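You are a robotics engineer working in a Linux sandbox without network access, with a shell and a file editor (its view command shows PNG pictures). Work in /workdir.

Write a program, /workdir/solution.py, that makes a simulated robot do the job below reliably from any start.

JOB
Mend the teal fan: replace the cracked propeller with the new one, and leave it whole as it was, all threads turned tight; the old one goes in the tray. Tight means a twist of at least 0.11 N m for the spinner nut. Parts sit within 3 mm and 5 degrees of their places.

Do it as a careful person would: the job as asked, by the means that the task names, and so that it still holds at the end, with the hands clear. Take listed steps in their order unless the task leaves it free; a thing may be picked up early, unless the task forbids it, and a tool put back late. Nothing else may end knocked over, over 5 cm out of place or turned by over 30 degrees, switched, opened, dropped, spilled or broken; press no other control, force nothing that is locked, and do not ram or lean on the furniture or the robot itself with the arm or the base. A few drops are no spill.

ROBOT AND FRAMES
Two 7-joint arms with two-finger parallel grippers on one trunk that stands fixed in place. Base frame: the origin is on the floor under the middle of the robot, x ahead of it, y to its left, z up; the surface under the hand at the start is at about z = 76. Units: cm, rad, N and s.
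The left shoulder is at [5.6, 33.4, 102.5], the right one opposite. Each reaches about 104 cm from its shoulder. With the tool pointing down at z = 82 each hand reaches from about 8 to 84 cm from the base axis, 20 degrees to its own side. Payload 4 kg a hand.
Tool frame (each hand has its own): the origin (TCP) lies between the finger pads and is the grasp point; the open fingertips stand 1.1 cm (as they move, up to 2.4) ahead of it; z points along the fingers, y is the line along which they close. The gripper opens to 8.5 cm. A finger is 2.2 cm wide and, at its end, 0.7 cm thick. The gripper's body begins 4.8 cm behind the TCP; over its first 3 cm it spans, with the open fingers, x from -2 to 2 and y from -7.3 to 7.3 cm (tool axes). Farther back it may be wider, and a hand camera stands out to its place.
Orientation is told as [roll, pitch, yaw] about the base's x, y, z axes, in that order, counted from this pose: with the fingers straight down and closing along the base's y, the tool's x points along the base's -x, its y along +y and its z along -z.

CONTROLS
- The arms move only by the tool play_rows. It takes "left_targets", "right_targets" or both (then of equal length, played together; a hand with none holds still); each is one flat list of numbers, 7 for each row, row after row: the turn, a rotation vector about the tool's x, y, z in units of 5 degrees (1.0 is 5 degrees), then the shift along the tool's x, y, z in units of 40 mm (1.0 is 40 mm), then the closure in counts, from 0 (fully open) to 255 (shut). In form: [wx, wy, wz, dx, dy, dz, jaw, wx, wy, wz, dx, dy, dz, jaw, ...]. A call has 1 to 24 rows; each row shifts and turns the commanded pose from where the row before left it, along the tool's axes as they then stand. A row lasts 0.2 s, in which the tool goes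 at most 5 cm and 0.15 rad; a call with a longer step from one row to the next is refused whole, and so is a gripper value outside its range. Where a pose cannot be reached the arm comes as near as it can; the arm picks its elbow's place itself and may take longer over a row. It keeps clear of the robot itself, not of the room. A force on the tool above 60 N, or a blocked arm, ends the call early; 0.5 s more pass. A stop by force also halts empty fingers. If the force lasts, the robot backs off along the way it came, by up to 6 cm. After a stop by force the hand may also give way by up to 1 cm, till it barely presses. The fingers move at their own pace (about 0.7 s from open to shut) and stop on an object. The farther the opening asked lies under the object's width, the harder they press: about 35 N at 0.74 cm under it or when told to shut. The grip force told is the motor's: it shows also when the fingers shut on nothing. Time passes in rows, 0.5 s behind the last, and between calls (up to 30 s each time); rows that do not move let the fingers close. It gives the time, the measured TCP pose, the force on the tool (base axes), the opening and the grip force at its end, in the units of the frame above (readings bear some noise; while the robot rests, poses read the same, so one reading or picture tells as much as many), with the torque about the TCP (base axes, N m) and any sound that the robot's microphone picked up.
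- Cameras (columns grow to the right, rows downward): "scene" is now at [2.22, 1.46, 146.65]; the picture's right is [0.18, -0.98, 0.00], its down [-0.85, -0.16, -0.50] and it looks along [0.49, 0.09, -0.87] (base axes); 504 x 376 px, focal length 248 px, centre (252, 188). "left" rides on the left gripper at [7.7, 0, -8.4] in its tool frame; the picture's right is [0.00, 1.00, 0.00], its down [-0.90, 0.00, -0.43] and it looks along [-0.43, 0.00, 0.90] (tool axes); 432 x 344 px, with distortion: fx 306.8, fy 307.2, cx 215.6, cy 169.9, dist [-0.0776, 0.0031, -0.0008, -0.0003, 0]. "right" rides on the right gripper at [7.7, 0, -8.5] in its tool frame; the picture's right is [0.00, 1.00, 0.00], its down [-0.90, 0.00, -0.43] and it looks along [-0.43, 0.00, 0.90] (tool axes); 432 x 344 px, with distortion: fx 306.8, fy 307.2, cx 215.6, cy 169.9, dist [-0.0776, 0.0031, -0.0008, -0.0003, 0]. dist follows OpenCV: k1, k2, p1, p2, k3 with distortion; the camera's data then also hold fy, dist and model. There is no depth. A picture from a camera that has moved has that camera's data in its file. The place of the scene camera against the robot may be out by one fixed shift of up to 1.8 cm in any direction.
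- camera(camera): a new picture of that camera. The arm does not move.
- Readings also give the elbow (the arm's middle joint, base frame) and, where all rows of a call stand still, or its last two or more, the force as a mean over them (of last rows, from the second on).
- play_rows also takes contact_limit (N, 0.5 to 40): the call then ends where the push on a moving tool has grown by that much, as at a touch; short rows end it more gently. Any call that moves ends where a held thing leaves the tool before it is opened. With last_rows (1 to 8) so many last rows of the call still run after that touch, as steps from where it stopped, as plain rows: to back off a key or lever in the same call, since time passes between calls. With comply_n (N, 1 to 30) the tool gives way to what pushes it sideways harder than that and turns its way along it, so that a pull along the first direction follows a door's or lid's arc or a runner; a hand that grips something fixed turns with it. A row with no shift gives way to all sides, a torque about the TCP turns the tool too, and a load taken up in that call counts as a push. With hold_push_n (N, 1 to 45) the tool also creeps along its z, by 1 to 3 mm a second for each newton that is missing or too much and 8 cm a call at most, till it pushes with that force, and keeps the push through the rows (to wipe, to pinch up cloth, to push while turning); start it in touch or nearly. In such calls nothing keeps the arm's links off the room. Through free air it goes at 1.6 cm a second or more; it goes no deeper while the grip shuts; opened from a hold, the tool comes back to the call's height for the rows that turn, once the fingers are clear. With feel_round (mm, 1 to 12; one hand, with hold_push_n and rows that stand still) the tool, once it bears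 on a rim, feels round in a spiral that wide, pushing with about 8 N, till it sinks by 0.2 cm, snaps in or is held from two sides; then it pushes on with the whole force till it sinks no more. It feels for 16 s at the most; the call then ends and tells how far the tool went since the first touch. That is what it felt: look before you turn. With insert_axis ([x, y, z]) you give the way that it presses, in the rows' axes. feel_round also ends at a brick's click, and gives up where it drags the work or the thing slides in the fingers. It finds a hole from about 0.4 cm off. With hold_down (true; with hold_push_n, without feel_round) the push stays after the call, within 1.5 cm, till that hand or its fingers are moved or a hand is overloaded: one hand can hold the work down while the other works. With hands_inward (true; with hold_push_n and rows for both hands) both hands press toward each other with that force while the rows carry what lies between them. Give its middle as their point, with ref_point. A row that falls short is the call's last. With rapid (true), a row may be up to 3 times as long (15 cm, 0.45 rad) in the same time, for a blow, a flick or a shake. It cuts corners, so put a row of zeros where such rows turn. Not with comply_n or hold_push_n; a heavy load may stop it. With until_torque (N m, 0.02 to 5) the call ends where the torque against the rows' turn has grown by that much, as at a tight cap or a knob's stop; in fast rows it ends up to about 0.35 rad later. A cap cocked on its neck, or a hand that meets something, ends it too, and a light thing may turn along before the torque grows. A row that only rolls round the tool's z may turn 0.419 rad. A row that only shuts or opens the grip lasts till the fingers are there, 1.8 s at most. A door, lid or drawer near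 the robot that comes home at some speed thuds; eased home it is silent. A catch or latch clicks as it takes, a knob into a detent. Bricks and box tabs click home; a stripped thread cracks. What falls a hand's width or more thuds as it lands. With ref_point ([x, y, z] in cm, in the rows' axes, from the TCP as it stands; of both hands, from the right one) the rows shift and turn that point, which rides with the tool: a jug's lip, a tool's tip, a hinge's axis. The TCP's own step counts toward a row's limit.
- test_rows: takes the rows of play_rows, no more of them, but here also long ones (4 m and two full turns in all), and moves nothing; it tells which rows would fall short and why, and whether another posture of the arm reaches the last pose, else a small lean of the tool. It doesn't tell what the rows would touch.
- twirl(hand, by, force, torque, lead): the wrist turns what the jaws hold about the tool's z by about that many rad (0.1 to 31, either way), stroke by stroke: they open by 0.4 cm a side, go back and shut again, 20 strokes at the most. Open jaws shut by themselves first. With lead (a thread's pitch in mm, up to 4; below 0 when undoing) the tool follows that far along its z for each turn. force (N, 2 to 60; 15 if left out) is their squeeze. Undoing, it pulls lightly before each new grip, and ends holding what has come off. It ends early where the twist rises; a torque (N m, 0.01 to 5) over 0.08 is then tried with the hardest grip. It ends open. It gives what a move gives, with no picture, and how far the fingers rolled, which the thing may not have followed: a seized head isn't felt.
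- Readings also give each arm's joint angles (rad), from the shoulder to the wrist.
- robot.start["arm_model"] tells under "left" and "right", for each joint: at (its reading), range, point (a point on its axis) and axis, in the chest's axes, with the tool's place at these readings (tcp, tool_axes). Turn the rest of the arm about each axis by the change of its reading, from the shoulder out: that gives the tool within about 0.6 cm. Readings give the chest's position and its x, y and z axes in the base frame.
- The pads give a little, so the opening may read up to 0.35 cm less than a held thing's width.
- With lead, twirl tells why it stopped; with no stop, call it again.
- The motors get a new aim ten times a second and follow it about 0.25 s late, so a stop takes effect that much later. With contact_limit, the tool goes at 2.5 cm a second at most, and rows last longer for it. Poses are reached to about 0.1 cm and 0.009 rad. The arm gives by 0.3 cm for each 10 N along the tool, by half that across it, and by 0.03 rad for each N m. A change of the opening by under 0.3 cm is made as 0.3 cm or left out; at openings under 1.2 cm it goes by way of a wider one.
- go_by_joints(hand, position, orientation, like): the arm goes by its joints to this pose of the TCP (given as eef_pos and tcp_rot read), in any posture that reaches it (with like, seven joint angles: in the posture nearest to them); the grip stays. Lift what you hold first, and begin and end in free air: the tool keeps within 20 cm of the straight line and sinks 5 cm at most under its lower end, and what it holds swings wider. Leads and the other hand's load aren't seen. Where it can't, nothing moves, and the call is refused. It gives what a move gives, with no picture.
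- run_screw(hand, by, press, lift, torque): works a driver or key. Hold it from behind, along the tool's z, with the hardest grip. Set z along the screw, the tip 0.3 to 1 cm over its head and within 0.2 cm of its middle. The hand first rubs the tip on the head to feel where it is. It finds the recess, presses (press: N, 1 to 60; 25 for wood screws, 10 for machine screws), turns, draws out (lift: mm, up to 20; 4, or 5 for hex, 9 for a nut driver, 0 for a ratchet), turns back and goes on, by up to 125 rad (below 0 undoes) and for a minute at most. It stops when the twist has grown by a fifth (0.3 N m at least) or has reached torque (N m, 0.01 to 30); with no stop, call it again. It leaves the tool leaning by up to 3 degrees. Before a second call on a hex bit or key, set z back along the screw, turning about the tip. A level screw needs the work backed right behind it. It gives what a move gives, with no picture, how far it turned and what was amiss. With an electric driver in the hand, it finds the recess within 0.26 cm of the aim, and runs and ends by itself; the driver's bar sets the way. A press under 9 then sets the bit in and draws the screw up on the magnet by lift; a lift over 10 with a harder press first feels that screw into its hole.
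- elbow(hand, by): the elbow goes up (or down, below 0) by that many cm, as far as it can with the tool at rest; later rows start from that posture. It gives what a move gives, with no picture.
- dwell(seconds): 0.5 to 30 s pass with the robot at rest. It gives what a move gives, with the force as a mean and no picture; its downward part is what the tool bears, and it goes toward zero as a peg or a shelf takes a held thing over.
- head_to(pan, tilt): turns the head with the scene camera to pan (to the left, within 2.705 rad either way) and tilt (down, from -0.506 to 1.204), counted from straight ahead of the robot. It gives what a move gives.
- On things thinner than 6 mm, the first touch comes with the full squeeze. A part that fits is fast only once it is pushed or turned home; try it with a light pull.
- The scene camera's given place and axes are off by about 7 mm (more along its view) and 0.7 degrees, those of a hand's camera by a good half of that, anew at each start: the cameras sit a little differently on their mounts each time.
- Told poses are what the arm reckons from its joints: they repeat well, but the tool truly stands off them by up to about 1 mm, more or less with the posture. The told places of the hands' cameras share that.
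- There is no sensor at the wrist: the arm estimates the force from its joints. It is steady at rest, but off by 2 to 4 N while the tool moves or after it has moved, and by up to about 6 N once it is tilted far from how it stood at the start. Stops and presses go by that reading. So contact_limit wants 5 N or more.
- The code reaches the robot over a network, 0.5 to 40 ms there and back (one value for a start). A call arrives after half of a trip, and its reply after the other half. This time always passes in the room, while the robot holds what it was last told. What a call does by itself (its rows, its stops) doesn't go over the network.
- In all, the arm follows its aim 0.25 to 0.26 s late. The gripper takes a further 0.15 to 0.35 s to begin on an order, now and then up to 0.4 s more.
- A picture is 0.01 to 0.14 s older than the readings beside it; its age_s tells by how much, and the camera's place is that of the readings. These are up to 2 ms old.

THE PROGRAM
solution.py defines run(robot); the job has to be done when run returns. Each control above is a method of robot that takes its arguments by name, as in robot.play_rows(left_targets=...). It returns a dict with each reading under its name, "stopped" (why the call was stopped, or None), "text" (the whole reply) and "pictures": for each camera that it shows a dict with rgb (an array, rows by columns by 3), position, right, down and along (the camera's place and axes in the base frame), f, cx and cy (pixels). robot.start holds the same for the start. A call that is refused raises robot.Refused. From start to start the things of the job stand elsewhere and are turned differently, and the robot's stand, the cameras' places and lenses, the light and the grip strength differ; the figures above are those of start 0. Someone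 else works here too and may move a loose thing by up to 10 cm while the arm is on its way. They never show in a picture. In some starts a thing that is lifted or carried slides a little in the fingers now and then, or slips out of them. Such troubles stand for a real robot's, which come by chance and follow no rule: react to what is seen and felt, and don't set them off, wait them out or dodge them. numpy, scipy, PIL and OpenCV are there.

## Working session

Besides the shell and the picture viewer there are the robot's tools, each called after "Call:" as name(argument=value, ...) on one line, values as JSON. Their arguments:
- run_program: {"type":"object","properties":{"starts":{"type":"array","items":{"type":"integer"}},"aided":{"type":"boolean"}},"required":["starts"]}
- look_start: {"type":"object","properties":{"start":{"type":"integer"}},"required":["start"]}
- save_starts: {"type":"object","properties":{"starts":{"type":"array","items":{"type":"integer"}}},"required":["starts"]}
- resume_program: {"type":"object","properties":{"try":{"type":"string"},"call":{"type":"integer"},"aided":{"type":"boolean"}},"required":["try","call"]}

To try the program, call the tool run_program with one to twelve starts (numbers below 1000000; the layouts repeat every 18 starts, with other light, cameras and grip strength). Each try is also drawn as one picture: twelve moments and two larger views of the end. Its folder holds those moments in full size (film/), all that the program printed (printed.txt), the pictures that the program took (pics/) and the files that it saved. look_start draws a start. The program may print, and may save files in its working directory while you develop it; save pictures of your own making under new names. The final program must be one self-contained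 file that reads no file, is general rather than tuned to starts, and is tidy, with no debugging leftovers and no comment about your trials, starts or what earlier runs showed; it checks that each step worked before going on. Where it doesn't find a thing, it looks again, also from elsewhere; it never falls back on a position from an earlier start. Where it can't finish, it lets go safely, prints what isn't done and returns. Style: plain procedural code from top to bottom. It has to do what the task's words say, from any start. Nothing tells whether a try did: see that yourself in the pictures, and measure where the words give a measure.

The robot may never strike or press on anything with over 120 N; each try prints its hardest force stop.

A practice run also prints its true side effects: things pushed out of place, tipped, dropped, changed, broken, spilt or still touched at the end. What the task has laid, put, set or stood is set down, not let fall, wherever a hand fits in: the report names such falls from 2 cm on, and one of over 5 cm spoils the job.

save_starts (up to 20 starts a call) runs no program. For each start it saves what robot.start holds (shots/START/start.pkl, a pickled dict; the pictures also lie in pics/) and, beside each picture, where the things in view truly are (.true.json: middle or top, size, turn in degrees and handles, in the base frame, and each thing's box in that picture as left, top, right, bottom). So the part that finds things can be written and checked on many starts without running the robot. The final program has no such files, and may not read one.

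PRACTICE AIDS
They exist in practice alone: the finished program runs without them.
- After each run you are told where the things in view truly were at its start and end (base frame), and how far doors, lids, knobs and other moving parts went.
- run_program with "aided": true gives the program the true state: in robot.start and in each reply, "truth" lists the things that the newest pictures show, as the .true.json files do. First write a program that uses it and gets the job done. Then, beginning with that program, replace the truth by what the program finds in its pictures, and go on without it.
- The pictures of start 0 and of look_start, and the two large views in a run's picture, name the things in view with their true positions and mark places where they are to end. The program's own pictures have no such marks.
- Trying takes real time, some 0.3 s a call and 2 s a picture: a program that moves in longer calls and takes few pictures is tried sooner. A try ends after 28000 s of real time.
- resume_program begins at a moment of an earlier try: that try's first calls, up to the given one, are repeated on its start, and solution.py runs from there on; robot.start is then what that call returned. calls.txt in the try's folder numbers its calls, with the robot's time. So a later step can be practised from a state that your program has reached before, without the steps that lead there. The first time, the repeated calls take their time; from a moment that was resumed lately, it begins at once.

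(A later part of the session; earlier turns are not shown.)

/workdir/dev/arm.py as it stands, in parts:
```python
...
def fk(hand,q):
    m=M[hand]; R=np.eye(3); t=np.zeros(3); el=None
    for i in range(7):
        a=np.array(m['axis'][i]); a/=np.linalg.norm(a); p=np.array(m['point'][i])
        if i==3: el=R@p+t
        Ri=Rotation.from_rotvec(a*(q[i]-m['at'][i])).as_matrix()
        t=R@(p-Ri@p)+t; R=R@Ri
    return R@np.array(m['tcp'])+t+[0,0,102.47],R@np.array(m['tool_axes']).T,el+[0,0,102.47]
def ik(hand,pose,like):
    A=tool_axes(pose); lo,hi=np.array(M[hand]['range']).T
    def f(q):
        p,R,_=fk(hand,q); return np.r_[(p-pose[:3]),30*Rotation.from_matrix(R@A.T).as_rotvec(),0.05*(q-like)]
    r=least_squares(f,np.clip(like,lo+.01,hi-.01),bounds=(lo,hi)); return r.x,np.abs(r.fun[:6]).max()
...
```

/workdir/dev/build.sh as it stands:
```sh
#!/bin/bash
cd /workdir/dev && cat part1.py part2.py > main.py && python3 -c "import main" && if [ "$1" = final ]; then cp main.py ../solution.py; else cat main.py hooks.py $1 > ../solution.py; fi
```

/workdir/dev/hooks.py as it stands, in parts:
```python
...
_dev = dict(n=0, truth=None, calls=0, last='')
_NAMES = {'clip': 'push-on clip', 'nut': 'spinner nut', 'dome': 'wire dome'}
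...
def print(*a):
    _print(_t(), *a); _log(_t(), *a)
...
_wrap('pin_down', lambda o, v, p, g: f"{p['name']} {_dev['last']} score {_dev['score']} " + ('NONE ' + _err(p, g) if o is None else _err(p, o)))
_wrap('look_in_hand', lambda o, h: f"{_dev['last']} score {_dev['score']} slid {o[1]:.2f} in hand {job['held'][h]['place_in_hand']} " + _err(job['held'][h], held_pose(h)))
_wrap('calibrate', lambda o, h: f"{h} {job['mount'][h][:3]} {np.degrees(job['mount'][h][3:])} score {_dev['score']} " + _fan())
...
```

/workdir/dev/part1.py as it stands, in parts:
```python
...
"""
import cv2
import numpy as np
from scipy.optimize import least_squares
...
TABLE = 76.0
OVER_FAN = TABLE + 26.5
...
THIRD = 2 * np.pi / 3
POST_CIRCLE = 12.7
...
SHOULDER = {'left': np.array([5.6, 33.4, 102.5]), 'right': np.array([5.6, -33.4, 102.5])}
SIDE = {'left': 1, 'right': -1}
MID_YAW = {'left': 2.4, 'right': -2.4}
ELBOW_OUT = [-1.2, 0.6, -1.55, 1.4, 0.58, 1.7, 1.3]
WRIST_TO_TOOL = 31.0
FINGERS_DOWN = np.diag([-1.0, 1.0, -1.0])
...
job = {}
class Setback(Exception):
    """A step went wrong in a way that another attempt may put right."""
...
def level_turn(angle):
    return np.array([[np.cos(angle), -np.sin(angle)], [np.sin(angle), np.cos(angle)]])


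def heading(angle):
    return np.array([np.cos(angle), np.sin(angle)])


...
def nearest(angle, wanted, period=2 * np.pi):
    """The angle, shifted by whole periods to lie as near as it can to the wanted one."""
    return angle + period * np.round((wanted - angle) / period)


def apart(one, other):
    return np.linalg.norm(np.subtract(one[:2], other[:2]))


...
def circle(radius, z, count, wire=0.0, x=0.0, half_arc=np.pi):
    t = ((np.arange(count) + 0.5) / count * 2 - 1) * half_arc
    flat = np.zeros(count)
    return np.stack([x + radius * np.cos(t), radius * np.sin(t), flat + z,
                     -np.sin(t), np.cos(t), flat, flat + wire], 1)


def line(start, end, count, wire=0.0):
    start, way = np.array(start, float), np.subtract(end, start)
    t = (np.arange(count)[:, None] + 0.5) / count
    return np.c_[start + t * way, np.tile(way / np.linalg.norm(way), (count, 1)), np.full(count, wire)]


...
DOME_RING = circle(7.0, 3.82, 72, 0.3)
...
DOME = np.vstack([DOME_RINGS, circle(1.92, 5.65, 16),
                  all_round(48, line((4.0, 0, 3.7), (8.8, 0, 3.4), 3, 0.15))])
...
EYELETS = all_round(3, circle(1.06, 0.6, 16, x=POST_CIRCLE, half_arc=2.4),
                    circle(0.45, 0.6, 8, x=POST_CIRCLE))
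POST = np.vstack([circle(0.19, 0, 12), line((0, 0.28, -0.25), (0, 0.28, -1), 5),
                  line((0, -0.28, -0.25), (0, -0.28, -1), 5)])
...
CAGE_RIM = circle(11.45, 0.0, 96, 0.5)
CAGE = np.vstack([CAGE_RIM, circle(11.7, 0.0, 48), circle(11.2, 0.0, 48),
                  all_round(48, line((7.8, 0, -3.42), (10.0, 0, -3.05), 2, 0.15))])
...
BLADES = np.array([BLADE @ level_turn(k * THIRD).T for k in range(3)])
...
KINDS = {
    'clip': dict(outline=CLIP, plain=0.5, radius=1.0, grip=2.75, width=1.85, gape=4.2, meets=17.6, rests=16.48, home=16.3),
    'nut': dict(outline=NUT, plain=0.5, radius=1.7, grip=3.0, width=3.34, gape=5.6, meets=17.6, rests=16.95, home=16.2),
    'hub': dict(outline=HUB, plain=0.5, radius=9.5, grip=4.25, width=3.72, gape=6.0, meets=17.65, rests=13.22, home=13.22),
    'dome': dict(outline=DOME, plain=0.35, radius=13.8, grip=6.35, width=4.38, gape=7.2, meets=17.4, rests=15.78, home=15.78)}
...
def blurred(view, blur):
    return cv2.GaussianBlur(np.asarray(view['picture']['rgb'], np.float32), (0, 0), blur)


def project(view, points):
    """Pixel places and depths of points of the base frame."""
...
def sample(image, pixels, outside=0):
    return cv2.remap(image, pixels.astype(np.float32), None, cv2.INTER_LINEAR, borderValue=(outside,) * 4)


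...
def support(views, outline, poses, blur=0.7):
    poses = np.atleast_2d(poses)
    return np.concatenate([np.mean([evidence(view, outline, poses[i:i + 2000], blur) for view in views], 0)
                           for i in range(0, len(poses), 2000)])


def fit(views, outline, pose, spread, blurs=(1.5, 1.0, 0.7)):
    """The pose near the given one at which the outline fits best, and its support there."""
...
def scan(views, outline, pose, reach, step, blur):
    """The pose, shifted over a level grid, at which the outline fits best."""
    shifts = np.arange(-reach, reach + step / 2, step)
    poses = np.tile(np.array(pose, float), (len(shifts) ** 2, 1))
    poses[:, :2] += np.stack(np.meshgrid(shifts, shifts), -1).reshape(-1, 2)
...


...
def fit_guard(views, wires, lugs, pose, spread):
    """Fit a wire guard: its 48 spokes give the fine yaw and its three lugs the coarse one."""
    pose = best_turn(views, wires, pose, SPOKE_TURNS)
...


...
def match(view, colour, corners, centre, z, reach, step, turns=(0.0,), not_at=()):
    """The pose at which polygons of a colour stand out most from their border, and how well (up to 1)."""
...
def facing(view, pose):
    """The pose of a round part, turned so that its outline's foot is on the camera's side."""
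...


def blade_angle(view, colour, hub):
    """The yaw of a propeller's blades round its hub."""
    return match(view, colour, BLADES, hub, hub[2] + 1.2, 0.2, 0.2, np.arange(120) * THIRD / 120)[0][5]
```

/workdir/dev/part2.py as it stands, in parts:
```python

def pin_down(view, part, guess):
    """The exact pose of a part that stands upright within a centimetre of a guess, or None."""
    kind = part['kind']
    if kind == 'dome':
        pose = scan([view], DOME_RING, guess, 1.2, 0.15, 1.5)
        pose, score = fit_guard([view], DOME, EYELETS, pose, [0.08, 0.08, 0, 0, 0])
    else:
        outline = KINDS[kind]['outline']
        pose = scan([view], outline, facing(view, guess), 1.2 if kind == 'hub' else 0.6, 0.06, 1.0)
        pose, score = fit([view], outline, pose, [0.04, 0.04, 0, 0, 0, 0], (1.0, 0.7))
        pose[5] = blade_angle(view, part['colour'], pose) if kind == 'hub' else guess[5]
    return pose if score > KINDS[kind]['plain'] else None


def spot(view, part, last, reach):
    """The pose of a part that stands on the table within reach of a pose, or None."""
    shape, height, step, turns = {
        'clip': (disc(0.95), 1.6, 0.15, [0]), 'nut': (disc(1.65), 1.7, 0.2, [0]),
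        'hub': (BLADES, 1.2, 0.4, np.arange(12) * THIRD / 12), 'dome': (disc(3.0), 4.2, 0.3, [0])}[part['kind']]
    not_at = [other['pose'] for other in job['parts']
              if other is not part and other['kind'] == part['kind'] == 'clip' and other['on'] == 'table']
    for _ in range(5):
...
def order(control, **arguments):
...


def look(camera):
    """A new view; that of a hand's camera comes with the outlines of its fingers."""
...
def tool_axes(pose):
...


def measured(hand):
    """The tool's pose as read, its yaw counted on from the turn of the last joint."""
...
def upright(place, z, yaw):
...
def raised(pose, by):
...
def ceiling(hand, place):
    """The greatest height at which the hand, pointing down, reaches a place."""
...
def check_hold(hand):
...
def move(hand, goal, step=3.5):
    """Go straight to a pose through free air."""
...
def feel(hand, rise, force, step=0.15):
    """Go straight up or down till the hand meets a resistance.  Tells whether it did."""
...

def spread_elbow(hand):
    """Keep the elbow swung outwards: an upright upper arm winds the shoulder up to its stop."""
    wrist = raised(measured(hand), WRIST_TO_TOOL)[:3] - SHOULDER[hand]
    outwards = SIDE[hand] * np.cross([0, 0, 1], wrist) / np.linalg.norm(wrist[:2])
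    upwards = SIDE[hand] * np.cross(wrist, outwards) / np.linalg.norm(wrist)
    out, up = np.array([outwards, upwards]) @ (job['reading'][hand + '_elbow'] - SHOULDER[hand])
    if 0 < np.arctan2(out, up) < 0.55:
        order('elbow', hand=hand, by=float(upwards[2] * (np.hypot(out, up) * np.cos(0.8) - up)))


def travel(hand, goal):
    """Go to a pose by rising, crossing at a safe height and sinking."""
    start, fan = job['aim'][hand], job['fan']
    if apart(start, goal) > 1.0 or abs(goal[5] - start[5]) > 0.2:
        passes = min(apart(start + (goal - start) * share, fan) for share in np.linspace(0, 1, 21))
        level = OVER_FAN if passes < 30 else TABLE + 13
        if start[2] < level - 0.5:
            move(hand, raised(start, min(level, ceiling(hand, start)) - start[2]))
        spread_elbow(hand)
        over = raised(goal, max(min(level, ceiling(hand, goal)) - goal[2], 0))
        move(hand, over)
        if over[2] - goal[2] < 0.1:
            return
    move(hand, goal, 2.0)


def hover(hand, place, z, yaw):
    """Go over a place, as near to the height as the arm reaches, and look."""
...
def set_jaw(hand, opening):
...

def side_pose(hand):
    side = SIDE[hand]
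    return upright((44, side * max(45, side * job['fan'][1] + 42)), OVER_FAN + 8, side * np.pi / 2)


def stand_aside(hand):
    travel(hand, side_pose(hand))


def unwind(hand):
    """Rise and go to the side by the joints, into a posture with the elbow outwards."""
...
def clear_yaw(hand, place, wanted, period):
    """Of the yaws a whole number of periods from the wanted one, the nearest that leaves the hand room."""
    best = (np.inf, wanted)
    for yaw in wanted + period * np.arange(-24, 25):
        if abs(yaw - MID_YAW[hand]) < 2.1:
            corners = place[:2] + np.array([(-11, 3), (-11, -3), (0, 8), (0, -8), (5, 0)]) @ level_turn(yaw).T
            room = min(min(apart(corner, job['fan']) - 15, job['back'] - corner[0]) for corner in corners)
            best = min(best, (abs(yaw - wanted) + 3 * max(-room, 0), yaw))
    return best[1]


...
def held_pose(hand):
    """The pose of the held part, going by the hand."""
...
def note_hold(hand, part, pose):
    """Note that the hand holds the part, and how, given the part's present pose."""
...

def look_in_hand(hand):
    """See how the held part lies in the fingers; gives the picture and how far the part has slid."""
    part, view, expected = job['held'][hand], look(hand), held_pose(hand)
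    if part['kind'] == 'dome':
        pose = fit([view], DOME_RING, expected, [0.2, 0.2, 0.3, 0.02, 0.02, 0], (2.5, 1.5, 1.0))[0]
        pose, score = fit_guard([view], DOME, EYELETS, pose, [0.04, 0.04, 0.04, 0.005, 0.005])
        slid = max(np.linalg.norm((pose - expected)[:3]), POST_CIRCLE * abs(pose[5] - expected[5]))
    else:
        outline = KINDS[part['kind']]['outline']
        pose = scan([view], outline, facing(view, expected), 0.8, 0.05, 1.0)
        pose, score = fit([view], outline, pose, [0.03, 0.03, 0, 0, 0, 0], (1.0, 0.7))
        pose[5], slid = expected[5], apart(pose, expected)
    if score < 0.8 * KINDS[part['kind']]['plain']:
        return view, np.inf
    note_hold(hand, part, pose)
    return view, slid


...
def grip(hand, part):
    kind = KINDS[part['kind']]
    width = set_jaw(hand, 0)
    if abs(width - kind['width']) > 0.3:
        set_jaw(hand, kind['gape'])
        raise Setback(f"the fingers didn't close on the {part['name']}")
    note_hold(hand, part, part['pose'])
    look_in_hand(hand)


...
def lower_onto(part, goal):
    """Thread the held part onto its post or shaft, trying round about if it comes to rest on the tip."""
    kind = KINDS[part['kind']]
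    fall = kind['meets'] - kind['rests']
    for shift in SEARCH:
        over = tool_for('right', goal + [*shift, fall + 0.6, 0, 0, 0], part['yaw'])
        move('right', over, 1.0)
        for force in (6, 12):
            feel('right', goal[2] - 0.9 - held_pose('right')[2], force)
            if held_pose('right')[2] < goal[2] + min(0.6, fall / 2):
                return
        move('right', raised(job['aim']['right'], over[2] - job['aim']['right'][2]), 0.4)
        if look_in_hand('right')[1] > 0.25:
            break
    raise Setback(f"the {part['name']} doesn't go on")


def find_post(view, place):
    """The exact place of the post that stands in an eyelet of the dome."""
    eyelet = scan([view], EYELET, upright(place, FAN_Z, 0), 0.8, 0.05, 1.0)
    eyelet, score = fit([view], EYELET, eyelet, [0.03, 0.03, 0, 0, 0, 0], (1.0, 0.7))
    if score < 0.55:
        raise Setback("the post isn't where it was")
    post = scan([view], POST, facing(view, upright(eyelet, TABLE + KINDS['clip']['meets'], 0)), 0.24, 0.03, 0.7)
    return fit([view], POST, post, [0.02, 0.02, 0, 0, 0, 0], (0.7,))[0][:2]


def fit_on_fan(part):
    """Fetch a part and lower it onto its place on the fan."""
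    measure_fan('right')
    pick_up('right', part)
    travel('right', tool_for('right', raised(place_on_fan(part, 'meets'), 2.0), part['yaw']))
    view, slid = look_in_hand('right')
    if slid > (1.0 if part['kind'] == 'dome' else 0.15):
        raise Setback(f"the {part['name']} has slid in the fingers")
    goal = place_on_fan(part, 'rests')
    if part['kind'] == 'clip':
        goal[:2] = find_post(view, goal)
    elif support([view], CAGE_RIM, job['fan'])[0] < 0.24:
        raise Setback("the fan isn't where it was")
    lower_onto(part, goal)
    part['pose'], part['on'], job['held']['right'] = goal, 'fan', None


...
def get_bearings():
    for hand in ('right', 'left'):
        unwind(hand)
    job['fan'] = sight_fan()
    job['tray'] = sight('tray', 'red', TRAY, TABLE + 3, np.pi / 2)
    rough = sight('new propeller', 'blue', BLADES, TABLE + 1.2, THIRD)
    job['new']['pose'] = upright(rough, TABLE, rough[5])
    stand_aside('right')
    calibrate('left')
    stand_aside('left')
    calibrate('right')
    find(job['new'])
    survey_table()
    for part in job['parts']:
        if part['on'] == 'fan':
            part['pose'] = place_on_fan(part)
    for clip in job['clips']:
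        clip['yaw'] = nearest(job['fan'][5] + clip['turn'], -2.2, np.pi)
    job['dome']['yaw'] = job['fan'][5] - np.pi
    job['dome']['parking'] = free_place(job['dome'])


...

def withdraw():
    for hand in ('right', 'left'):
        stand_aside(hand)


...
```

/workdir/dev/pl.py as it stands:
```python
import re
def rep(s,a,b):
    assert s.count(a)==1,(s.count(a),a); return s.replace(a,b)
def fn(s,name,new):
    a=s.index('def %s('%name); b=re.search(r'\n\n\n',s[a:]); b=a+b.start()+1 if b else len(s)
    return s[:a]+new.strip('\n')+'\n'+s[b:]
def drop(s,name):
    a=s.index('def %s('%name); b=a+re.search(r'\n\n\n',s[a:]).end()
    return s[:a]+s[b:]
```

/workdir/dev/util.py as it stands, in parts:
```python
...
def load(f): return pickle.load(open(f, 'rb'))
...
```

```bash
cd /workdir/dev; cp part1.py part1_v3.py; cp part2.py part2_v3.py; cat > p4.py <<'E'
from pl import *
a=open('part1.py').read(); s=open('part2.py').read()
a=rep(a,"ELBOW_OUT = [-1.2, 0.6, -1.55, 1.4, 0.58, 1.7, 1.3]\n","")
a=fn(a,'blade_angle','''
def brightness(view, points, pose):
    """How bright the picture mostly is, from 0 to 255, at points of a part."""
    places = points[:, :3] @ Rotation.from_euler('z', pose[5]).as_matrix().T + pose[:3]
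    return np.median(sample(blurred(view, 0.8), project(view, places[None])[0]).max(-1))
''')
s=fn(s,'pin_down','''
def pin_down(view, part, guess):
    """The exact pose of a part that stands upright within a centimetre of a guess, or None."""
    kind = part['kind']
    if kind == 'dome':
        pose = scan([view], DOME_RING, guess, 1.2, 0.15, 1.5)
        pose, score = fit_guard([view], DOME, EYELETS, pose, [0.08, 0.08, 0, 0, 0])
    else:
        outline = KINDS[kind]['outline']
        pose = scan([view], outline, facing(view, guess), 1.2 if kind == 'hub' else 0.6, 0.06, 1.0)
        pose, score = fit([view], outline, pose, [0.04, 0.04, 0, 0, 0, 0], (1.0, 0.7))
        if kind == 'clip' and brightness(view, circle(0.55, 0.3, 12, half_arc=1.0), pose) > 110:
            return None
        pose[5] = guess[5]
    if kind == 'hub':
        blades, shows = match(view, part['colour'], BLADES, pose, pose[2] + 1.2, 0.2, 0.2, np.arange(120) * THIRD / 120)
        if shows < 0.2:
            return None
        pose[5] = blades[5]
    return pose if score > KINDS[kind]['plain'] else None
''')
s=fn(s,'play','''
def heed(hand, reply):
    """Raise a setback if a move was stopped by anything but the touch that it was to feel for."""
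    if reply['stopped'] and 'as much as was asked' not in reply['stopped']:
        job['aim'][hand] = measured(hand)
        order('dwell', seconds=1.0)
        check_hold(hand)
        raise Setback(f"the {hand} hand was stopped: {reply['stopped']}")


def play(hand, goal, step, **stops):
    """Play the rows that lead straight from the hand's aim to a pose."""
    start = job['aim'][hand]
    way = goal - start
    count = int(max(1, np.ceil(np.linalg.norm(way[:3]) / step), np.ceil(np.linalg.norm(way[3:]) / 0.13)))
    poses = [start + way * i / count for i in range(count + 1)] + [goal, goal]
    rows = []
    for here, there in zip(poses, poses[1:]):
        back = tool_axes(here).T
        turn = Rotation.from_matrix(back @ tool_axes(there)).as_rotvec()
        rows.append([*np.degrees(turn) / 5, *back @ (there - here)[:3] / 4, job['jaw'][hand]])
    for i in range(0, len(rows), 24):
        reply = order('play_rows', **{hand + '_targets': np.ravel(rows[i:i + 24]).tolist()}, **stops)
        if reply['stopped']:
            break
    job['aim'][hand] = goal
    heed(hand, reply)
    return reply
''')
s=fn(s,'spread_elbow','''
def bearing(hand, place):
    """How far the arm is swung inwards when the hand is over a place."""
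    reach = place[:2] - SHOULDER[hand][:2]
    return -SIDE[hand] * np.arctan2(reach[1], reach[0])


def posture(hand, pose):
    """Roughly the joint angles at a pose with the fingers down, for an elbow that stands outwards."""
    inwards = bearing(hand, pose)
    return [inwards - 0.85, 0.6, -1.4, 1.5, 0.6, 1.5, 2.55 - SIDE[hand] * pose[5] - inwards]


def swing(hand, goal):
    """Go by the joints, which keeps the shoulder from winding up, in legs that stay near the straight line."""
    start = job['aim'][hand]
    legs = int(abs(bearing(hand, goal) - bearing(hand, start)) / 0.75) + 1
    for leg in range(1, legs + 1):
        pose = start + (goal - start) * leg / legs
        reply = order('go_by_joints', hand=hand, position=pose[:3].tolist(), orientation=pose[3:].tolist(),
                      like=posture(hand, pose))
        job['aim'][hand] = measured(hand)
        heed(hand, reply)
        check_hold(hand)
''')
s=fn(s,'travel','''
def travel(hand, goal):
    """Go to a pose by rising, crossing at a safe height and sinking."""
    start = job['aim'][hand]
    if apart(start, goal) > 1.0 or abs(goal[5] - start[5]) > 0.2:
        far = apart(start, goal) > 12
        level = OVER_FAN if far or min(apart(start, job['fan']), apart(goal, job['fan'])) < 32 else TABLE + 13
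        if start[2] < level - 0.5:
            move(hand, raised(start, min(level, ceiling(hand, start)) - start[2]))
        over = raised(goal, max(min(level, ceiling(hand, goal)) - goal[2], 0))
        if far:
            with suppress(job['robot'].Refused):
                swing(hand, over)
        elif over[2] - goal[2] > 0.1:
            move(hand, over)
    move(hand, goal, 2.0)
''')
s=drop(s,'unwind')
s=drop(s,'side_pose')
s=fn(s,'stand_aside','''
def stand_aside(hand):
    side = SIDE[hand]
    travel(hand, upright((44, side * max(45, side * job['fan'][1] + 42)), OVER_FAN + 8, side * np.pi / 2))
''')
s=rep(s,"        if abs(yaw - MID_YAW[hand]) < 2.1:","        if abs(posture(hand, upright(place, 0, yaw))[6]) < 2.3:")
s=rep(s,"""    for hand in ('right', 'left'):
        unwind(hand)
""","    withdraw()\n")
s=fn(s,'look_in_hand','''
def look_in_hand(hand, carried=True):
    """See how the held part lies in the fingers; gives the picture and whether the hold is still good."""
    part, view, expected = job['held'][hand], look(hand), held_pose(hand)
    kind = KINDS[part['kind']]
    if part['kind'] == 'dome':
        pose = fit([view], DOME_RING, expected, [0.2, 0.2, 0.3, 0.02, 0.02, 0], (2.5, 1.5, 1.0))[0]
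        pose, score = fit_guard([view], DOME, EYELETS, pose, [0.04, 0.04, 0.04, 0.005, 0.005])
        good = max(np.linalg.norm((pose - expected)[:3]), POST_CIRCLE * abs(pose[5] - expected[5])) < 1.0
    else:
        pose = facing(view, expected)
        if carried:
            poses = np.array([raised(pose, -sunk) for sunk in (0, *np.arange(0.25, 1.3, 0.05))])
            pose = poses[support([view], kind['outline'], poses, 1.0).argmax()]
        pose = scan([view], kind['outline'], pose, 0.8, 0.05, 1.0)
        pose, score = fit([view], kind['outline'], pose, [0.03, 0.03, 0, 0, 0, 0], (1.0, 0.7))
        pose[5] = expected[5]
        good = apart(pose, expected) < 0.2 and measured(hand)[2] - pose[2] < kind['grip'] + 0.9
    if score < 0.8 * kind['plain']:
        return view, False
    note_hold(hand, part, pose)
    return view, good
''')
s=rep(s,"""    note_hold(hand, part, part['pose'])
    look_in_hand(hand)
""","""    note_hold(hand, part, part['pose'])
    look_in_hand(hand, carried=False)
""")
s=rep(s,"        if look_in_hand('right')[1] > 0.25:","        if not look_in_hand('right')[1]:")
s=rep(s,"""    view, slid = look_in_hand('right')
    if slid > (1.0 if part['kind'] == 'dome' else 0.15):
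""","""    view, good = look_in_hand('right')
    if not good:
""")
s=rep(s,"""    elif support([view], CAGE_RIM, job['fan'])[0] < 0.24:
""","""    elif not fan_in_place(view):
""")
s=rep(s,"""    post = scan([view], POST, facing(view, upright(eyelet, TABLE + KINDS['clip']['meets'], 0)), 0.24, 0.03, 0.7)
    return fit([view], POST, post, [0.02, 0.02, 0, 0, 0, 0], (0.7,))[0][:2]
""","""    post = scan([view], POST, facing(view, upright(eyelet, TABLE + KINDS['clip']['meets'], 0)), 0.15, 0.03, 0.7)
    return (post[:2] + eyelet[:2]) / 2


def fan_in_place(view):
    pose = scan([view], CAGE, job['fan'], 1.5, 0.1, 1.0)
    return apart(pose, job['fan']) < 0.4 and support([view], CAGE, pose)[0] > 0.17
""")
a=rep(a,"import cv2\n","from contextlib import suppress\n\nimport cv2\n")
open('part1.py','w').write(a); open('part2.py','w').write(s)
E
python3 p4.py; sed -i "s/slid {o\[1\]:.2f}/good {o[1]}/; s/_wrap('look_in_hand', lambda o, h:/_wrap('look_in_hand', lambda o, h:/" hooks.py; ./build.sh; cat > t19.py <<'E'
from util import *
from arm import fk,ik,sw
import main
rng=np.random.default_rng(0); worst=[]
for k in range(150):
    def rp():
        while 1:
            p=np.array([rng.uniform(20,64),rng.uniform(-90,16)])
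            if 22<apart(p,SHOULDER['right'])<64: break
        while 1:
            pose=upright(p,OVER_FAN,rng.uniform(-5,0))
            if abs(posture('right',pose)[6])<2.3: return pose
    a,b=rp(),rp()
    if apart(a,b)<12: continue
    legs=int(abs(bearing('right',b)-bearing('right',a))/0.75)+1
    P=[a+(b-a)*i/legs for i in range(legs+1)]; R=[ik('right',p,np.array(posture('right',p))) for p in P]; Q=[r[0] for r in R]
    low=99;tilt=0;side=0; n=level_turn(np.pi/2)@(b-a)[:2]/apart(a,b)
    for q,r in zip(Q,Q[1:]):
        for s in np.linspace(0,1,11):
            p,A,_=fk('right',q+(r-q)*s); t=np.arccos(min(1,-A[2,2])); low=min(low,p[2]-OVER_FAN-13.8*np.sin(t)); tilt=max(tilt,np.degrees(t)); side=max(side,abs((p[:2]-a[:2])@n))
    worst.append((low,tilt,side,max(r[1] for r in R),min(apart(p,SHOULDER['right']) for p in P),legs,max(abs(q[6]) for q in Q)))
w=np.array(worst); print(w.min(0),w.max(0)); print(w[np.argsort(w[:,0])[:6]]); print(w[np.argsort(-w[:,3])[:4]])
E
python3 t19.py
```

```text
[-0.43  0.    0.16  0.   21.18  1.    0.18] [ 0.    9.4   7.56  0.   61.47  4.    2.58]
[[-0.43  2.96  2.62  0.   23.15  2.    1.46]
 [-0.36  2.61  2.91  0.   22.7   4.    0.98]
 [-0.32  1.91  0.46  0.   23.7   1.    1.88]
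 [-0.28  3.21  3.3   0.   24.65  2.    2.1 ]
 [-0.26  3.92  4.19  0.   24.51  2.    2.28]
 [-0.23  1.35  1.61  0.   25.03  3.    1.28]]
[[-0.    0.62  2.64  0.   54.58  2.    2.32]
 [-0.    5.81  1.74  0.   34.63  1.    1.6 ]
 [-0.    0.67  5.02  0.   53.62  1.    0.43]
 [-0.    1.13  2.81  0.   50.27  2.    2.24]]
```

```bash
cd /workdir/dev; python3 - <<'E'
from pl import *
s=open('part2.py').read()
s=rep(s,"""        elif over[2] - goal[2] > 0.1:
            move(hand, over)
""","""        move(hand, over)
        if over[2] - goal[2] < 0.1:
            return
""")
open('part2.py','w').write(s)
E
./build.sh; cd ../runs; for d in 01[5-9]_* 02*; do [ -f $d/log.txt ] && grep -H -i "left the tool\|leaves\|slid in the\|no longer\|slipped" $d/log.txt | cut -c1-210; done
```

```text
022_start17/log.txt:    [515s #151] play_rows right [41.93, -49.71, 80.61] [0.007, -0.004, -2.396] w 0.0 F [1.7, 1.0, -0.7] stopped in row 6 (right hand): the held thing left the tool; the commanded pose is now
022_start17/log.txt:[516s #152] Setback: the spinner nut has slipped out of the fingers
022_start17/log.txt:[772s #281] Setback: the new propeller has slid in the fingers
022_start17/log.txt:[954s #371] Setback: the new propeller has slid in the fingers
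022_start17/log.txt:    [1008s #397] play_rows right [32.79, -57.54, 83.27] [-0.002, -0.002, -2.407] w 2.58 F [1.2, 0.6, 0.4] stopped in row 5 (right hand): the held thing left the tool; the commanded pose is n
022_start17/log.txt:[1010s #398] Setback: the new propeller has slipped out of the fingers
022_start28/log.txt:[1143s #390] Setback: the left clip has slid in the fingers
022_start33/log.txt:    [561s #178] play_rows left [50.67, -3.81, 95.44] [-0.002, 0.002, 2.402] w 2.44 F [0.8, 1.1, -0.5] stopped in row 8 (left hand): the held thing left the tool; the commanded pose is now th
022_start33/log.txt:[563s #179] Setback: the cracked propeller has slipped out of the fingers
022_start33/log.txt:    [723s #263] play_rows right [50.13, -19.29, 102.44] [0.0, -0.005, -1.785] w 0.0 F [1.6, -1.0, -1.8] heard: thud | stopped in row 12 (right hand): the held thing left the tool; the comman
022_start33/log.txt:[724s #264] Setback: the new propeller has slipped out of the fingers
022_start33/log.txt:[764s #284] Setback: the new propeller has slid in the fingers
022_start33/log.txt:[946s #374] Setback: the new propeller has slid in the fingers
022_start33/log.txt:[1006s #404] Setback: the new propeller has slid in the fingers
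022_start33/log.txt:[1485s #556] Setback: the right clip has slid in the fingers
022_start6/log.txt:    [682s #240] play_rows right [40.24, -33.27, 102.41] [0.003, 0.001, -2.403] w 0.0 F [0.1, 0.6, 1.5] heard: thud | stopped in row 10 (right hand): the held thing left the tool; the commande
022_start6/log.txt:[684s #241] Setback: the spinner nut has slipped out of the fingers
```

```bash
cd /workdir/dev; cat x1.py; ls ../runs/022_start8/*.state | tr '\n' ' '; sed -n 160,168p ../runs/022_start8/calls.txt | cut -c1-200; python3 -c "
from util import *
D=load('../runs/022_start8/041_right_set_down.pkl')
for t in D['truth']: print({k:v for k,v in t.items() if k!='handles'})"
```

```text
def run(robot):
    job.update(robot=robot, reading=robot.start, held={'left':None,'right':None}, jaw={'left':0.,'right':255.})
    def rows(dz, n=1, jaw=255):
        r = order('play_rows', right_targets=[0,0,0,0,0,-dz/4/n,jaw]*n+[0,0,0,0,0,0,jaw]*3)
        print(r['t'], r['right_eef_pos'], r['right_tcp_rot'], r['right_wrist_force'], r['right_moment'], r['right_width'])
        return r
    rows(0)
    rows(2.1,8)
    rows(0,3,130)

    rows(0,6,255)
    for i in range(16):
        r=rows(0.1 if i<10 else 0.3)
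        if 'pop' in r['text']: break
    r=order('camera',camera='right')
    print([ (t['name'],t.get('centre'),t.get('tilt')) for t in r['truth']])
../runs/022_start8/job_0.state ../runs/022_start8/job_102.state ../runs/022_start8/job_126.state ../runs/022_start8/job_164.state ../runs/022_start8/job_198.state ../runs/022_start8/job_225.state ../runs/022_start8/job_261.state ../runs/022_start8/job_290.state ../runs/022_start8/job_314.state ../runs/022_start8/job_338.state ../runs/022_start8/job_362.state ../runs/022_start8/job_367.state ../runs/022_start8/job_41.state ../runs/022_start8/job_64.state ../runs/022_start8/job_83.state 160 523.5 s play_rows
161 525.7 s elbow
162 529.4 s play_rows
163 530.7 s play_rows
164 530.7 s camera
165 532.0 s play_rows
166 535.5 s play_rows
167 537.9 s play_rows
168 537.9 s camera
{'name': 'teal fan', 'centre': [40.6, -0.7, 84.8], 'size': [24.6, 25.6, 17.6], 'yaw': -98.0, 'tilt': 0, 'foot_top_z': [76.0, 93.6]}
{'name': 'new propeller', 'centre': [40.5, -31.7, 77.5], 'size': [16.9, 18.0, 3.0], 'yaw': -122.0, 'tilt': 0, 'foot_top_z': [76.0, 79.0]}
{'name': 'wire dome', 'centre': [39.0, -81.4, 78.7], 'size': [24.1, 25.6, 5.7], 'yaw': -98.0, 'tilt': 0, 'foot_top_z': [75.9, 81.6]}
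{'name': 'spinner nut', 'centre': [45.1, -47.5, 77.1], 'size': [3.4, 3.4, 2.3], 'yaw': -92.0, 'tilt': 0, 'foot_top_z': [76.0, 78.3]}
{'name': 'push-on clip', 'centre': [57.0, -22.6, 76.9], 'size': [1.9, 1.9, 1.9], 'yaw': -165.0, 'tilt': 0, 'foot_top_z': [76.0, 77.9]}
{'name': 'push-on clip', 'centre': [33.0, -46.1, 76.9], 'size': [1.9, 1.9, 1.9], 'yaw': -98.0, 'tilt': 0, 'foot_top_z': [76.0, 77.9]}
{'name': 'push-on clip', 'centre': [53.7, -41.5, 76.9], 'size': [1.9, 1.9, 1.9], 'yaw': -97.0, 'tilt': 0, 'foot_top_z': [76.0, 77.9]}
{'name': 'cracked propeller', 'centre': [39.6, -1.5, 90.7], 'size': [16.9, 18.0, 3.0], 'yaw': -98.0, 'tilt': 0, 'foot_top_z': [89.2, 92.2]}
{'name': 'tray', 'top': [37.0, 31.4, 76.4], 'size': [21.6, 21.6], 'yaw': -84.0}
{'name': 'red motor lead', 'centre': [75.5, -34.7, 83.2], 'corners': [[84.9, -36.4, 95.0], [77.1, -29.7, 79.0], [70.6, -37.6, 76.4], [72.9, -45.7, 76.7]], 'top_z': 95.0}
{'name': 'test block lid', 'centre': [57.3, 40.0, 79.0], 'moves': 'turns', 'axis': [0.0, 1.0, 0.0], 'pivot': [63.2, 40.0, 79.7], 'now': -0.0, 'shut_open': [0.0, 100.0]}
{'name': 'quick-connect test block', 'centre': [58.0, 40.0, 78.1], 'size': [8.0, 12.0, 4.2], 'yaw': -90.0, 'tilt': 0, 'foot_top_z': [76.0, 80.1]}
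{'name': 'tray', 'centre': [37.0, 31.4, 77.7], 'size': [22.5, 22.5, 3.5], 'yaw': -84.0, 'tilt': 0, 'foot_top_z': [76.0, 79.5]}
{'name': 'fan head', 'centre': [81.9, -35.4, 86.1], 'moves': 'turns', 'axis': [0.55, -0.83, -0.09], 'pivot': [88.8, -37.3, 89.0], 'now': 0.1, 'shut_open': [0.0, 35.0]}
{'name': 'new white capacitor', 'centre': [53.1, 63.7, 76.9], 'size': [4.5, 2.0, 1.8], 'yaw': -70.0, 'tilt': 0, 'foot_top_z': [76.0, 77.8]}
{'name': 'new black capacitor', 'centre': [60.3, 66.9, 76.9], 'size': [4.5, 2.0, 1.8], 'yaw': -20.0, 'tilt': 0, 'foot_top_z': [76.0, 77.8]}
```

```bash
cd /workdir/dev; cat > restore.py <<'E'

def _restore(robot, f):
    job.update(_pk.load(open('/workdir/runs/' + f, 'rb'))); job.update(robot=robot, reading=robot.start)
    job['aim'] = {h: measured(h) for h in ('left', 'right')}
def _tr(part, near):
    name = _NAMES.get(part['kind'], part['name'])
    L = [t for t in _dev['truth'] or [] if t['name'] == name and 'centre' in t]
    return min(L, key=lambda t: apart(t['centre'], near)) if L else None
E
cat > x3.py <<'E'

def run(robot):
    _restore(robot, '022_start8/job_164.state')
    clip, nut = job['clips'][1], job['parts'][4]
    rng = np.random.default_rng(1)
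    for part, n in ((clip, 7), (nut, 6)):
        kind = KINDS[part['kind']]
        t = dict(centre=part['pose'][:3], tilt=0, yaw=0)
        for k in range(n):
            try:
                c = np.array(t['centre']); yaw = -2.0
                if 30 < t['tilt'] < 150:
                    sx, sy = t['size'][:2]
                    yaw = nearest(np.radians(t.get('tilt_towards', t['yaw'])), -2.0, np.pi)
                set_jaw('right', 6.0)
                travel('right', upright(c, 84, yaw)); look('right')
                feel('right', 78.65 - 84, 8, 0.4)
                w = set_jaw('right', 0)
                move('right', raised(job['aim']['right'], 3), 1.0)
                travel('right', upright((48, -50), OVER_FAN - (k % 2) * 6, -1.57))
                a = rng.uniform(0, 6.28); d = heading(a) * 3.5 / 4
                order('play_rows', right_targets=[0,0,0,0,0,0,150] + [0,0,0,d[0],d[1],0,120] * 3 + [0,0,0,0,0,0,100] * 6)
                job['jaw']['right'] = 100.; job['aim']['right'] = measured('right')
                hover('right', (48, -50), OVER_FAN, -2.4)
                t = _tr(part, (48, -52)); print('DROP', part['name'], w, t)
                hover('right', t['centre'], 76 + 7.5, -2.4)
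                hover('right', t['centre'], 76 + 7.5, -1.0)
                t = _tr(part, t['centre'])
            except Setback as e: print(e)
E
cat restore.py x3.py > x.py; ./build.sh x.py
```

```text
(no output)
```

Call:
resume_program(try="022_start8", call=164, aided=true)

```text
start 8: the program ran to its end; ended at 784 s after 162 calls; force stops 0; side effects: sf spinner on the floor; sf clip on the floor; picture: runs/023_start8/film.png
truly, at the start (base frame, cm): teal fan middle [40.6, -0.7, 84.8], turned -98.0 degrees; new propeller middle [40.5, -31.7, 77.5], turned -122.0 degrees; wire dome middle [40.6, -0.7, 94.5], turned -98.0 degrees; spinner nut middle [39.7, -0.5, 93.4], turned -98.0 degrees; push-on clip middle [52.3, -2.2, 93.3], turned -98.0 degrees; push-on clip middle [34.8, 11.2, 93.3], turned -98.0 degrees; push-on clip middle [31.9, -10.6, 93.3], turned -98.0 degrees; cracked propeller middle [39.6, -1.5, 90.7], turned -98.0 degrees; tray top [37.0, 31.4, 76.4], turned -84.0 degrees; tray middle [37.0, 31.4, 77.7], turned -84.0 degrees
truly, at the end (base frame, cm): teal fan middle [40.6, -0.7, 84.8], turned -98.0 degrees; new propeller middle [40.5, -31.7, 77.5], turned -122.0 degrees; wire dome middle [39.0, -81.4, 78.7], turned -98.0 degrees; spinner nut middle [13.6, -31.5, 1.1], turned 74.0 degrees; push-on clip middle [57.0, -22.6, 76.9], turned -165.0 degrees; push-on clip middle [-3.7, -18.9, 0.9], turned 85.0 degrees; cracked propeller middle [39.6, -1.5, 90.7], turned -98.0 degrees; tray top [37.0, 31.4, 76.4], turned -84.0 degrees; test block lid middle [57.3, 40.0, 79.0], turned to -0.0 degrees (shut 0.0, open 100.0); quick-connect test block middle [58.0, 40.0, 78.1], turned -90.0 degrees; tray middle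 [37.0, 31.4, 77.7], turned -84.0 degrees; new white capacitor middle [53.1, 63.7, 76.9], turned -70.0 degrees; new black capacitor middle [60.3, 66.9, 76.9], turned -20.0 degrees
truly, parts that move: test block lid turns from 0 (shut) to 100 (open) degrees: -0 at the start, -0 to -0 on the way, -0 at the end; fan head turns from 0 (shut) to 35 (open) degrees: 0.1 at the start, 0.1 to 0.1 on the way, 0.1 at the end; fan rotor turns from 0 (shut) to 360 (open) degrees: -0 at the start, -0 to -0 on the way, -0 at the end
[558s #15] DROP right clip 1.88 {'name': 'push-on clip', 'centre': [48.0, -49.7, 76.9], 'size': [1.9, 1.9, 1.9], 'yaw': -99.0, 'tilt': 0, 'foot_top_z': [76.0, 77.9]}
[580s #30] the right hand was stopped: stopped in row 3 (right hand): the held thing left the tool; the commanded pose is now the measured one
[590s #37] the right hand was stopped: stopped in row 3 (right hand): the held thing left the tool; the commanded pose is now the measured one
[600s #44] the right hand was stopped: stopped in row 3 (right hand): the held thing left the tool; the commanded pose is now the measured one
[618s #55] DROP right clip 1.84 {'name': 'push-on clip', 'centre': [48.0, -50.7, 76.9], 'size': [1.9, 1.9, 1.9], 'yaw': -117.0, 'tilt': 0, 'foot_top_z': [76.0, 77.9]}
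[649s #74] DROP right clip 1.88 {'name': 'push-on clip', 'centre': [48.1, -50.0, 76.9], 'size': [1.9, 1.9, 1.9], 'yaw': -98.0, 'tilt': 0, 'foot_top_z': [76.0, 77.9]}
[680s #93] DROP right clip 1.84 {'name': 'push-on clip', 'centre': [48.0, -50.1, 76.9], 'size': [1.9, 1.9, 1.9], 'yaw': -98.0, 'tilt': 0, 'foot_top_z': [76.0, 77.9]}
[711s #112] DROP spinner nut 0.0 {'name': 'spinner nut', 'centre': [49.8, -47.4, 77.1], 'size': [3.4, 3.4, 2.3], 'yaw': -70.0, 'tilt': 0, 'foot_top_z': [76.0, 78.3]}
[742s #132] DROP spinner nut 3.28 {'name': 'spinner nut', 'centre': [40.8, -52.5, 77.1], 'size': [3.4, 3.4, 2.3], 'yaw': -112.0, 'tilt': 180, 'foot_top_z': [76.0, 78.3]}
[773s #152] DROP spinner nut 3.4 {'name': 'spinner nut', 'centre': [13.6, -31.5, 1.1], 'size': [3.4, 3.4, 2.3], 'yaw': 74.0, 'tilt': 0, 'foot_top_z': [0.0, 2.3]}
[778s #154] the right hand fell short of [ 14. -32.  84.]
[781s #157] the right hand fell short of [ 14. -32.  89.]
[783s #159] the right hand fell short of [ 14. -32.  89.]
[784s #161] the right hand fell short of [ 14. -32.  84.]
```

```bash
cd /workdir; cut -c1-200 runs/023_start8/log.txt | head -60; ls runs/023_start8/*.pkl | wc -l
```

```text
    [556s #13] play_rows right [47.23, -60.38, 102.64] [-0.002, -0.002, -1.574] w 5.24 F [1.2, 0.8, 1.3] heard: thud 
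[558s #15] DROP right clip 1.88 {'name': 'push-on clip', 'centre': [48.0, -49.7, 76.9], 'size': [1.9, 1.9, 1.9], 'yaw': -99.0, 'tilt': 0, 'foot_top_z': [76.0, 77.9]}
    [576s #27] play_rows right [48.03, -49.76, 80.12] [-0.002, -0.002, -2.002] w 6.04 F [0.1, -0.3, 3.5] stopped in row 13 (right hand): touch 
    [579s #29] play_rows right [48.03, -49.75, 82.38] [-0.002, -0.002, -2.0] w 0.0 F [-0.7, -0.2, -1.6] stopped in row 3 (right hand): the held thing left the tool; the commanded pose is now the measu
[580s #30] the right hand was stopped: stopped in row 3 (right hand): the held thing left the tool; the commanded pose is now the measured one
    [586s #34] play_rows right [48.07, -49.71, 80.12] [-0.002, 0.0, -1.998] w 6.04 F [1.1, 0.2, 0.7] stopped in row 12 (right hand): touch 
    [588s #36] play_rows right [47.96, -49.63, 82.44] [0.005, 0.0, -1.996] w 0.0 F [1.7, 0.6, -1.4] stopped in row 3 (right hand): the held thing left the tool; the commanded pose is now the measured 
[590s #37] the right hand was stopped: stopped in row 3 (right hand): the held thing left the tool; the commanded pose is now the measured one
    [596s #41] play_rows right [48.03, -49.7, 79.54] [0.005, -0.002, -1.997] w 6.0 F [0.3, 0.1, 1.6] stopped in row 14 (right hand): touch 
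    [598s #43] play_rows right [47.97, -49.7, 82.35] [0.0, 0.004, -2.004] w 0.0 F [0.3, 0.7, -1.6] stopped in row 3 (right hand): the held thing left the tool; the commanded pose is now the measured o
[600s #44] the right hand was stopped: stopped in row 3 (right hand): the held thing left the tool; the commanded pose is now the measured one
    [616s #53] play_rows right [44.71, -40.0, 102.46] [0.0, -0.002, -1.567] w 5.24 F [-0.2, -1.5, -0.7] heard: thud 
[618s #55] DROP right clip 1.84 {'name': 'push-on clip', 'centre': [48.0, -50.7, 76.9], 'size': [1.9, 1.9, 1.9], 'yaw': -117.0, 'tilt': 0, 'foot_top_z': [76.0, 77.9]}
    [647s #72] play_rows right [56.26, -43.49, 96.5] [-0.002, 0.0, -1.567] w 5.16 F [0.2, -0.9, -1.5] heard: thud 
[649s #74] DROP right clip 1.88 {'name': 'push-on clip', 'centre': [48.1, -50.0, 76.9], 'size': [1.9, 1.9, 1.9], 'yaw': -98.0, 'tilt': 0, 'foot_top_z': [76.0, 77.9]}
    [678s #91] play_rows right [44.62, -40.12, 102.5] [-0.002, 0.0, -1.571] w 5.2 F [1.7, -2.1, -0.3] heard: thud 
[680s #93] DROP right clip 1.84 {'name': 'push-on clip', 'centre': [48.0, -50.1, 76.9], 'size': [1.9, 1.9, 1.9], 'yaw': -98.0, 'tilt': 0, 'foot_top_z': [76.0, 77.9]}
    [699s #105] play_rows right [45.26, -47.45, 79.96] [0.011, 0.003, -2.004] w 6.04 F [0.8, -0.5, 2.9] stopped in row 14 (right hand): touch 
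[711s #112] DROP spinner nut 0.0 {'name': 'spinner nut', 'centre': [49.8, -47.4, 77.1], 'size': [3.4, 3.4, 2.3], 'yaw': -70.0, 'tilt': 0, 'foot_top_z': [76.0, 78.3]}
    [739s #130] play_rows right [52.89, -59.35, 96.54] [0.002, 0.0, -1.569] w 5.2 F [0.2, 0.9, -0.5] heard: thud 
[742s #132] DROP spinner nut 3.28 {'name': 'spinner nut', 'centre': [40.8, -52.5, 77.1], 'size': [3.4, 3.4, 2.3], 'yaw': -112.0, 'tilt': 180, 'foot_top_z': [76.0, 78.3]}
    [771s #150] play_rows right [38.72, -45.18, 102.48] [0.002, 0.002, -1.567] w 5.16 F [0.5, -0.6, 1.0] heard: thud, thud, thud, thud 
[773s #152] DROP spinner nut 3.4 {'name': 'spinner nut', 'centre': [13.6, -31.5, 1.1], 'size': [3.4, 3.4, 2.3], 'yaw': 74.0, 'tilt': 0, 'foot_top_z': [0.0, 2.3]}
    [778s #154] play_rows right [13.61, -31.39, 100.19] [0.004, -0.004, -2.403] w 5.16 F [-1.0, 0.7, 1.0] right hand out of reach, approached as far as the arm can: row 2 (row 2: the arm would meet th
[778s #154] the right hand fell short of [ 14. -32.  84.]
    [781s #157] play_rows right [13.61, -31.47, 100.25] [-0.005, 0.0, -2.403] w 5.96 F [0.0, 0.2, 2.0] right hand out of reach, approached as far as the arm can: row 2 (row 2: the arm would meet the r
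[781s #157] the right hand fell short of [ 14. -32.  89.]
    [783s #159] play_rows right [13.62, -31.47, 100.26] [-0.004, 0.002, -2.403] w 5.96 F [0.1, 0.2, 1.7] right hand out of reach, approached as far as the arm can: row 1 (row 1: the arm would meet the
[783s #159] the right hand fell short of [ 14. -32.  89.]
    [784s #161] play_rows right [13.62, -31.47, 100.26] [-0.004, 0.002, -2.403] w 5.96 F [0.2, 0.1, 1.7] right hand out of reach, approached as far as the arm can: row 1 (row 1: the arm would meet the
[784s #161] the right hand fell short of [ 14. -32.  84.]
29
```

View /workdir/runs/023_start8/film.png

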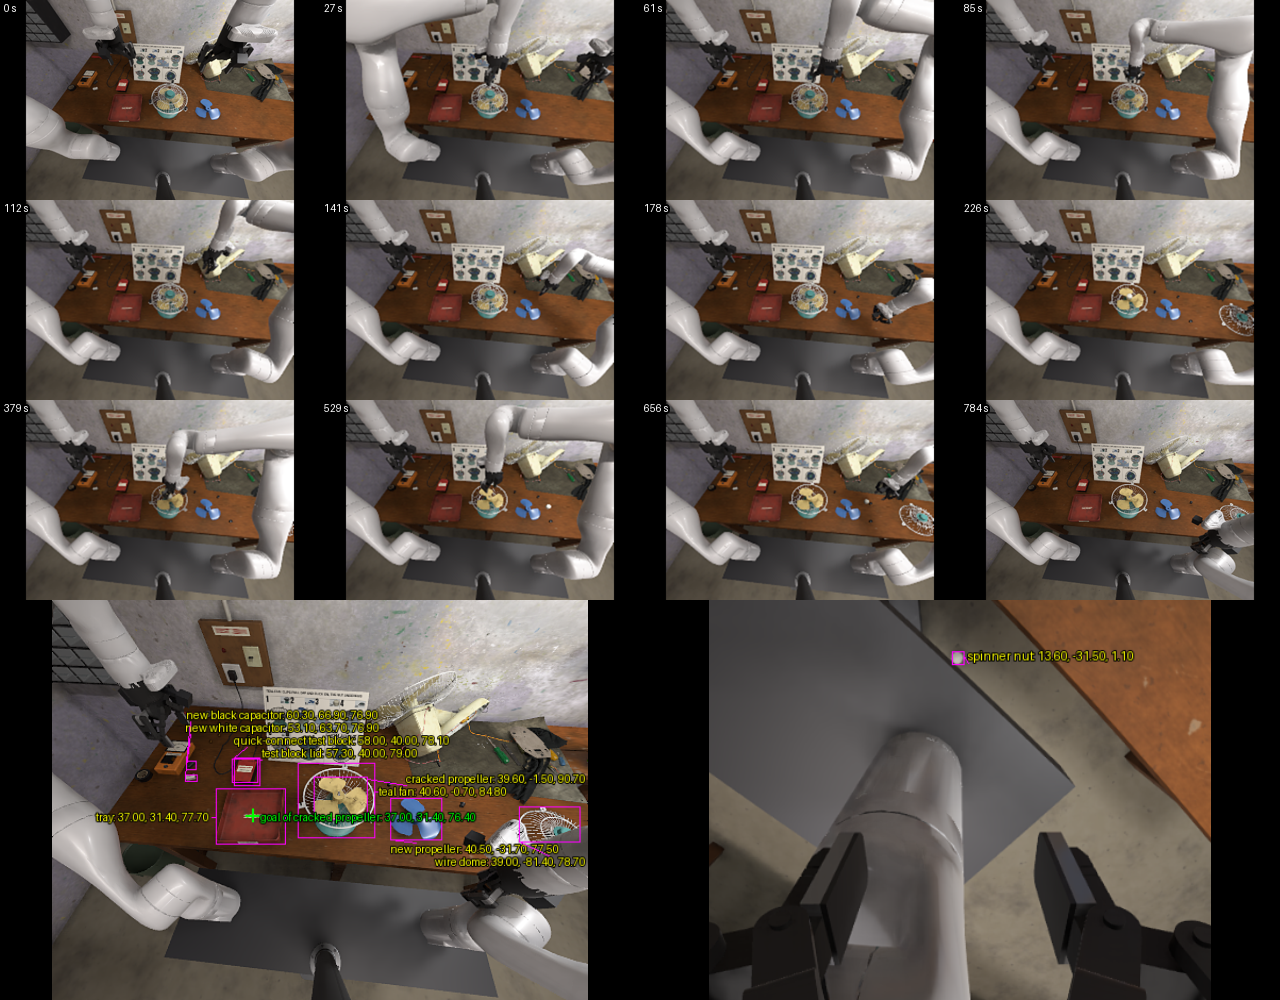

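```bash
cd /workdir/dev; ./build.sh
```

```text
(no output)
```

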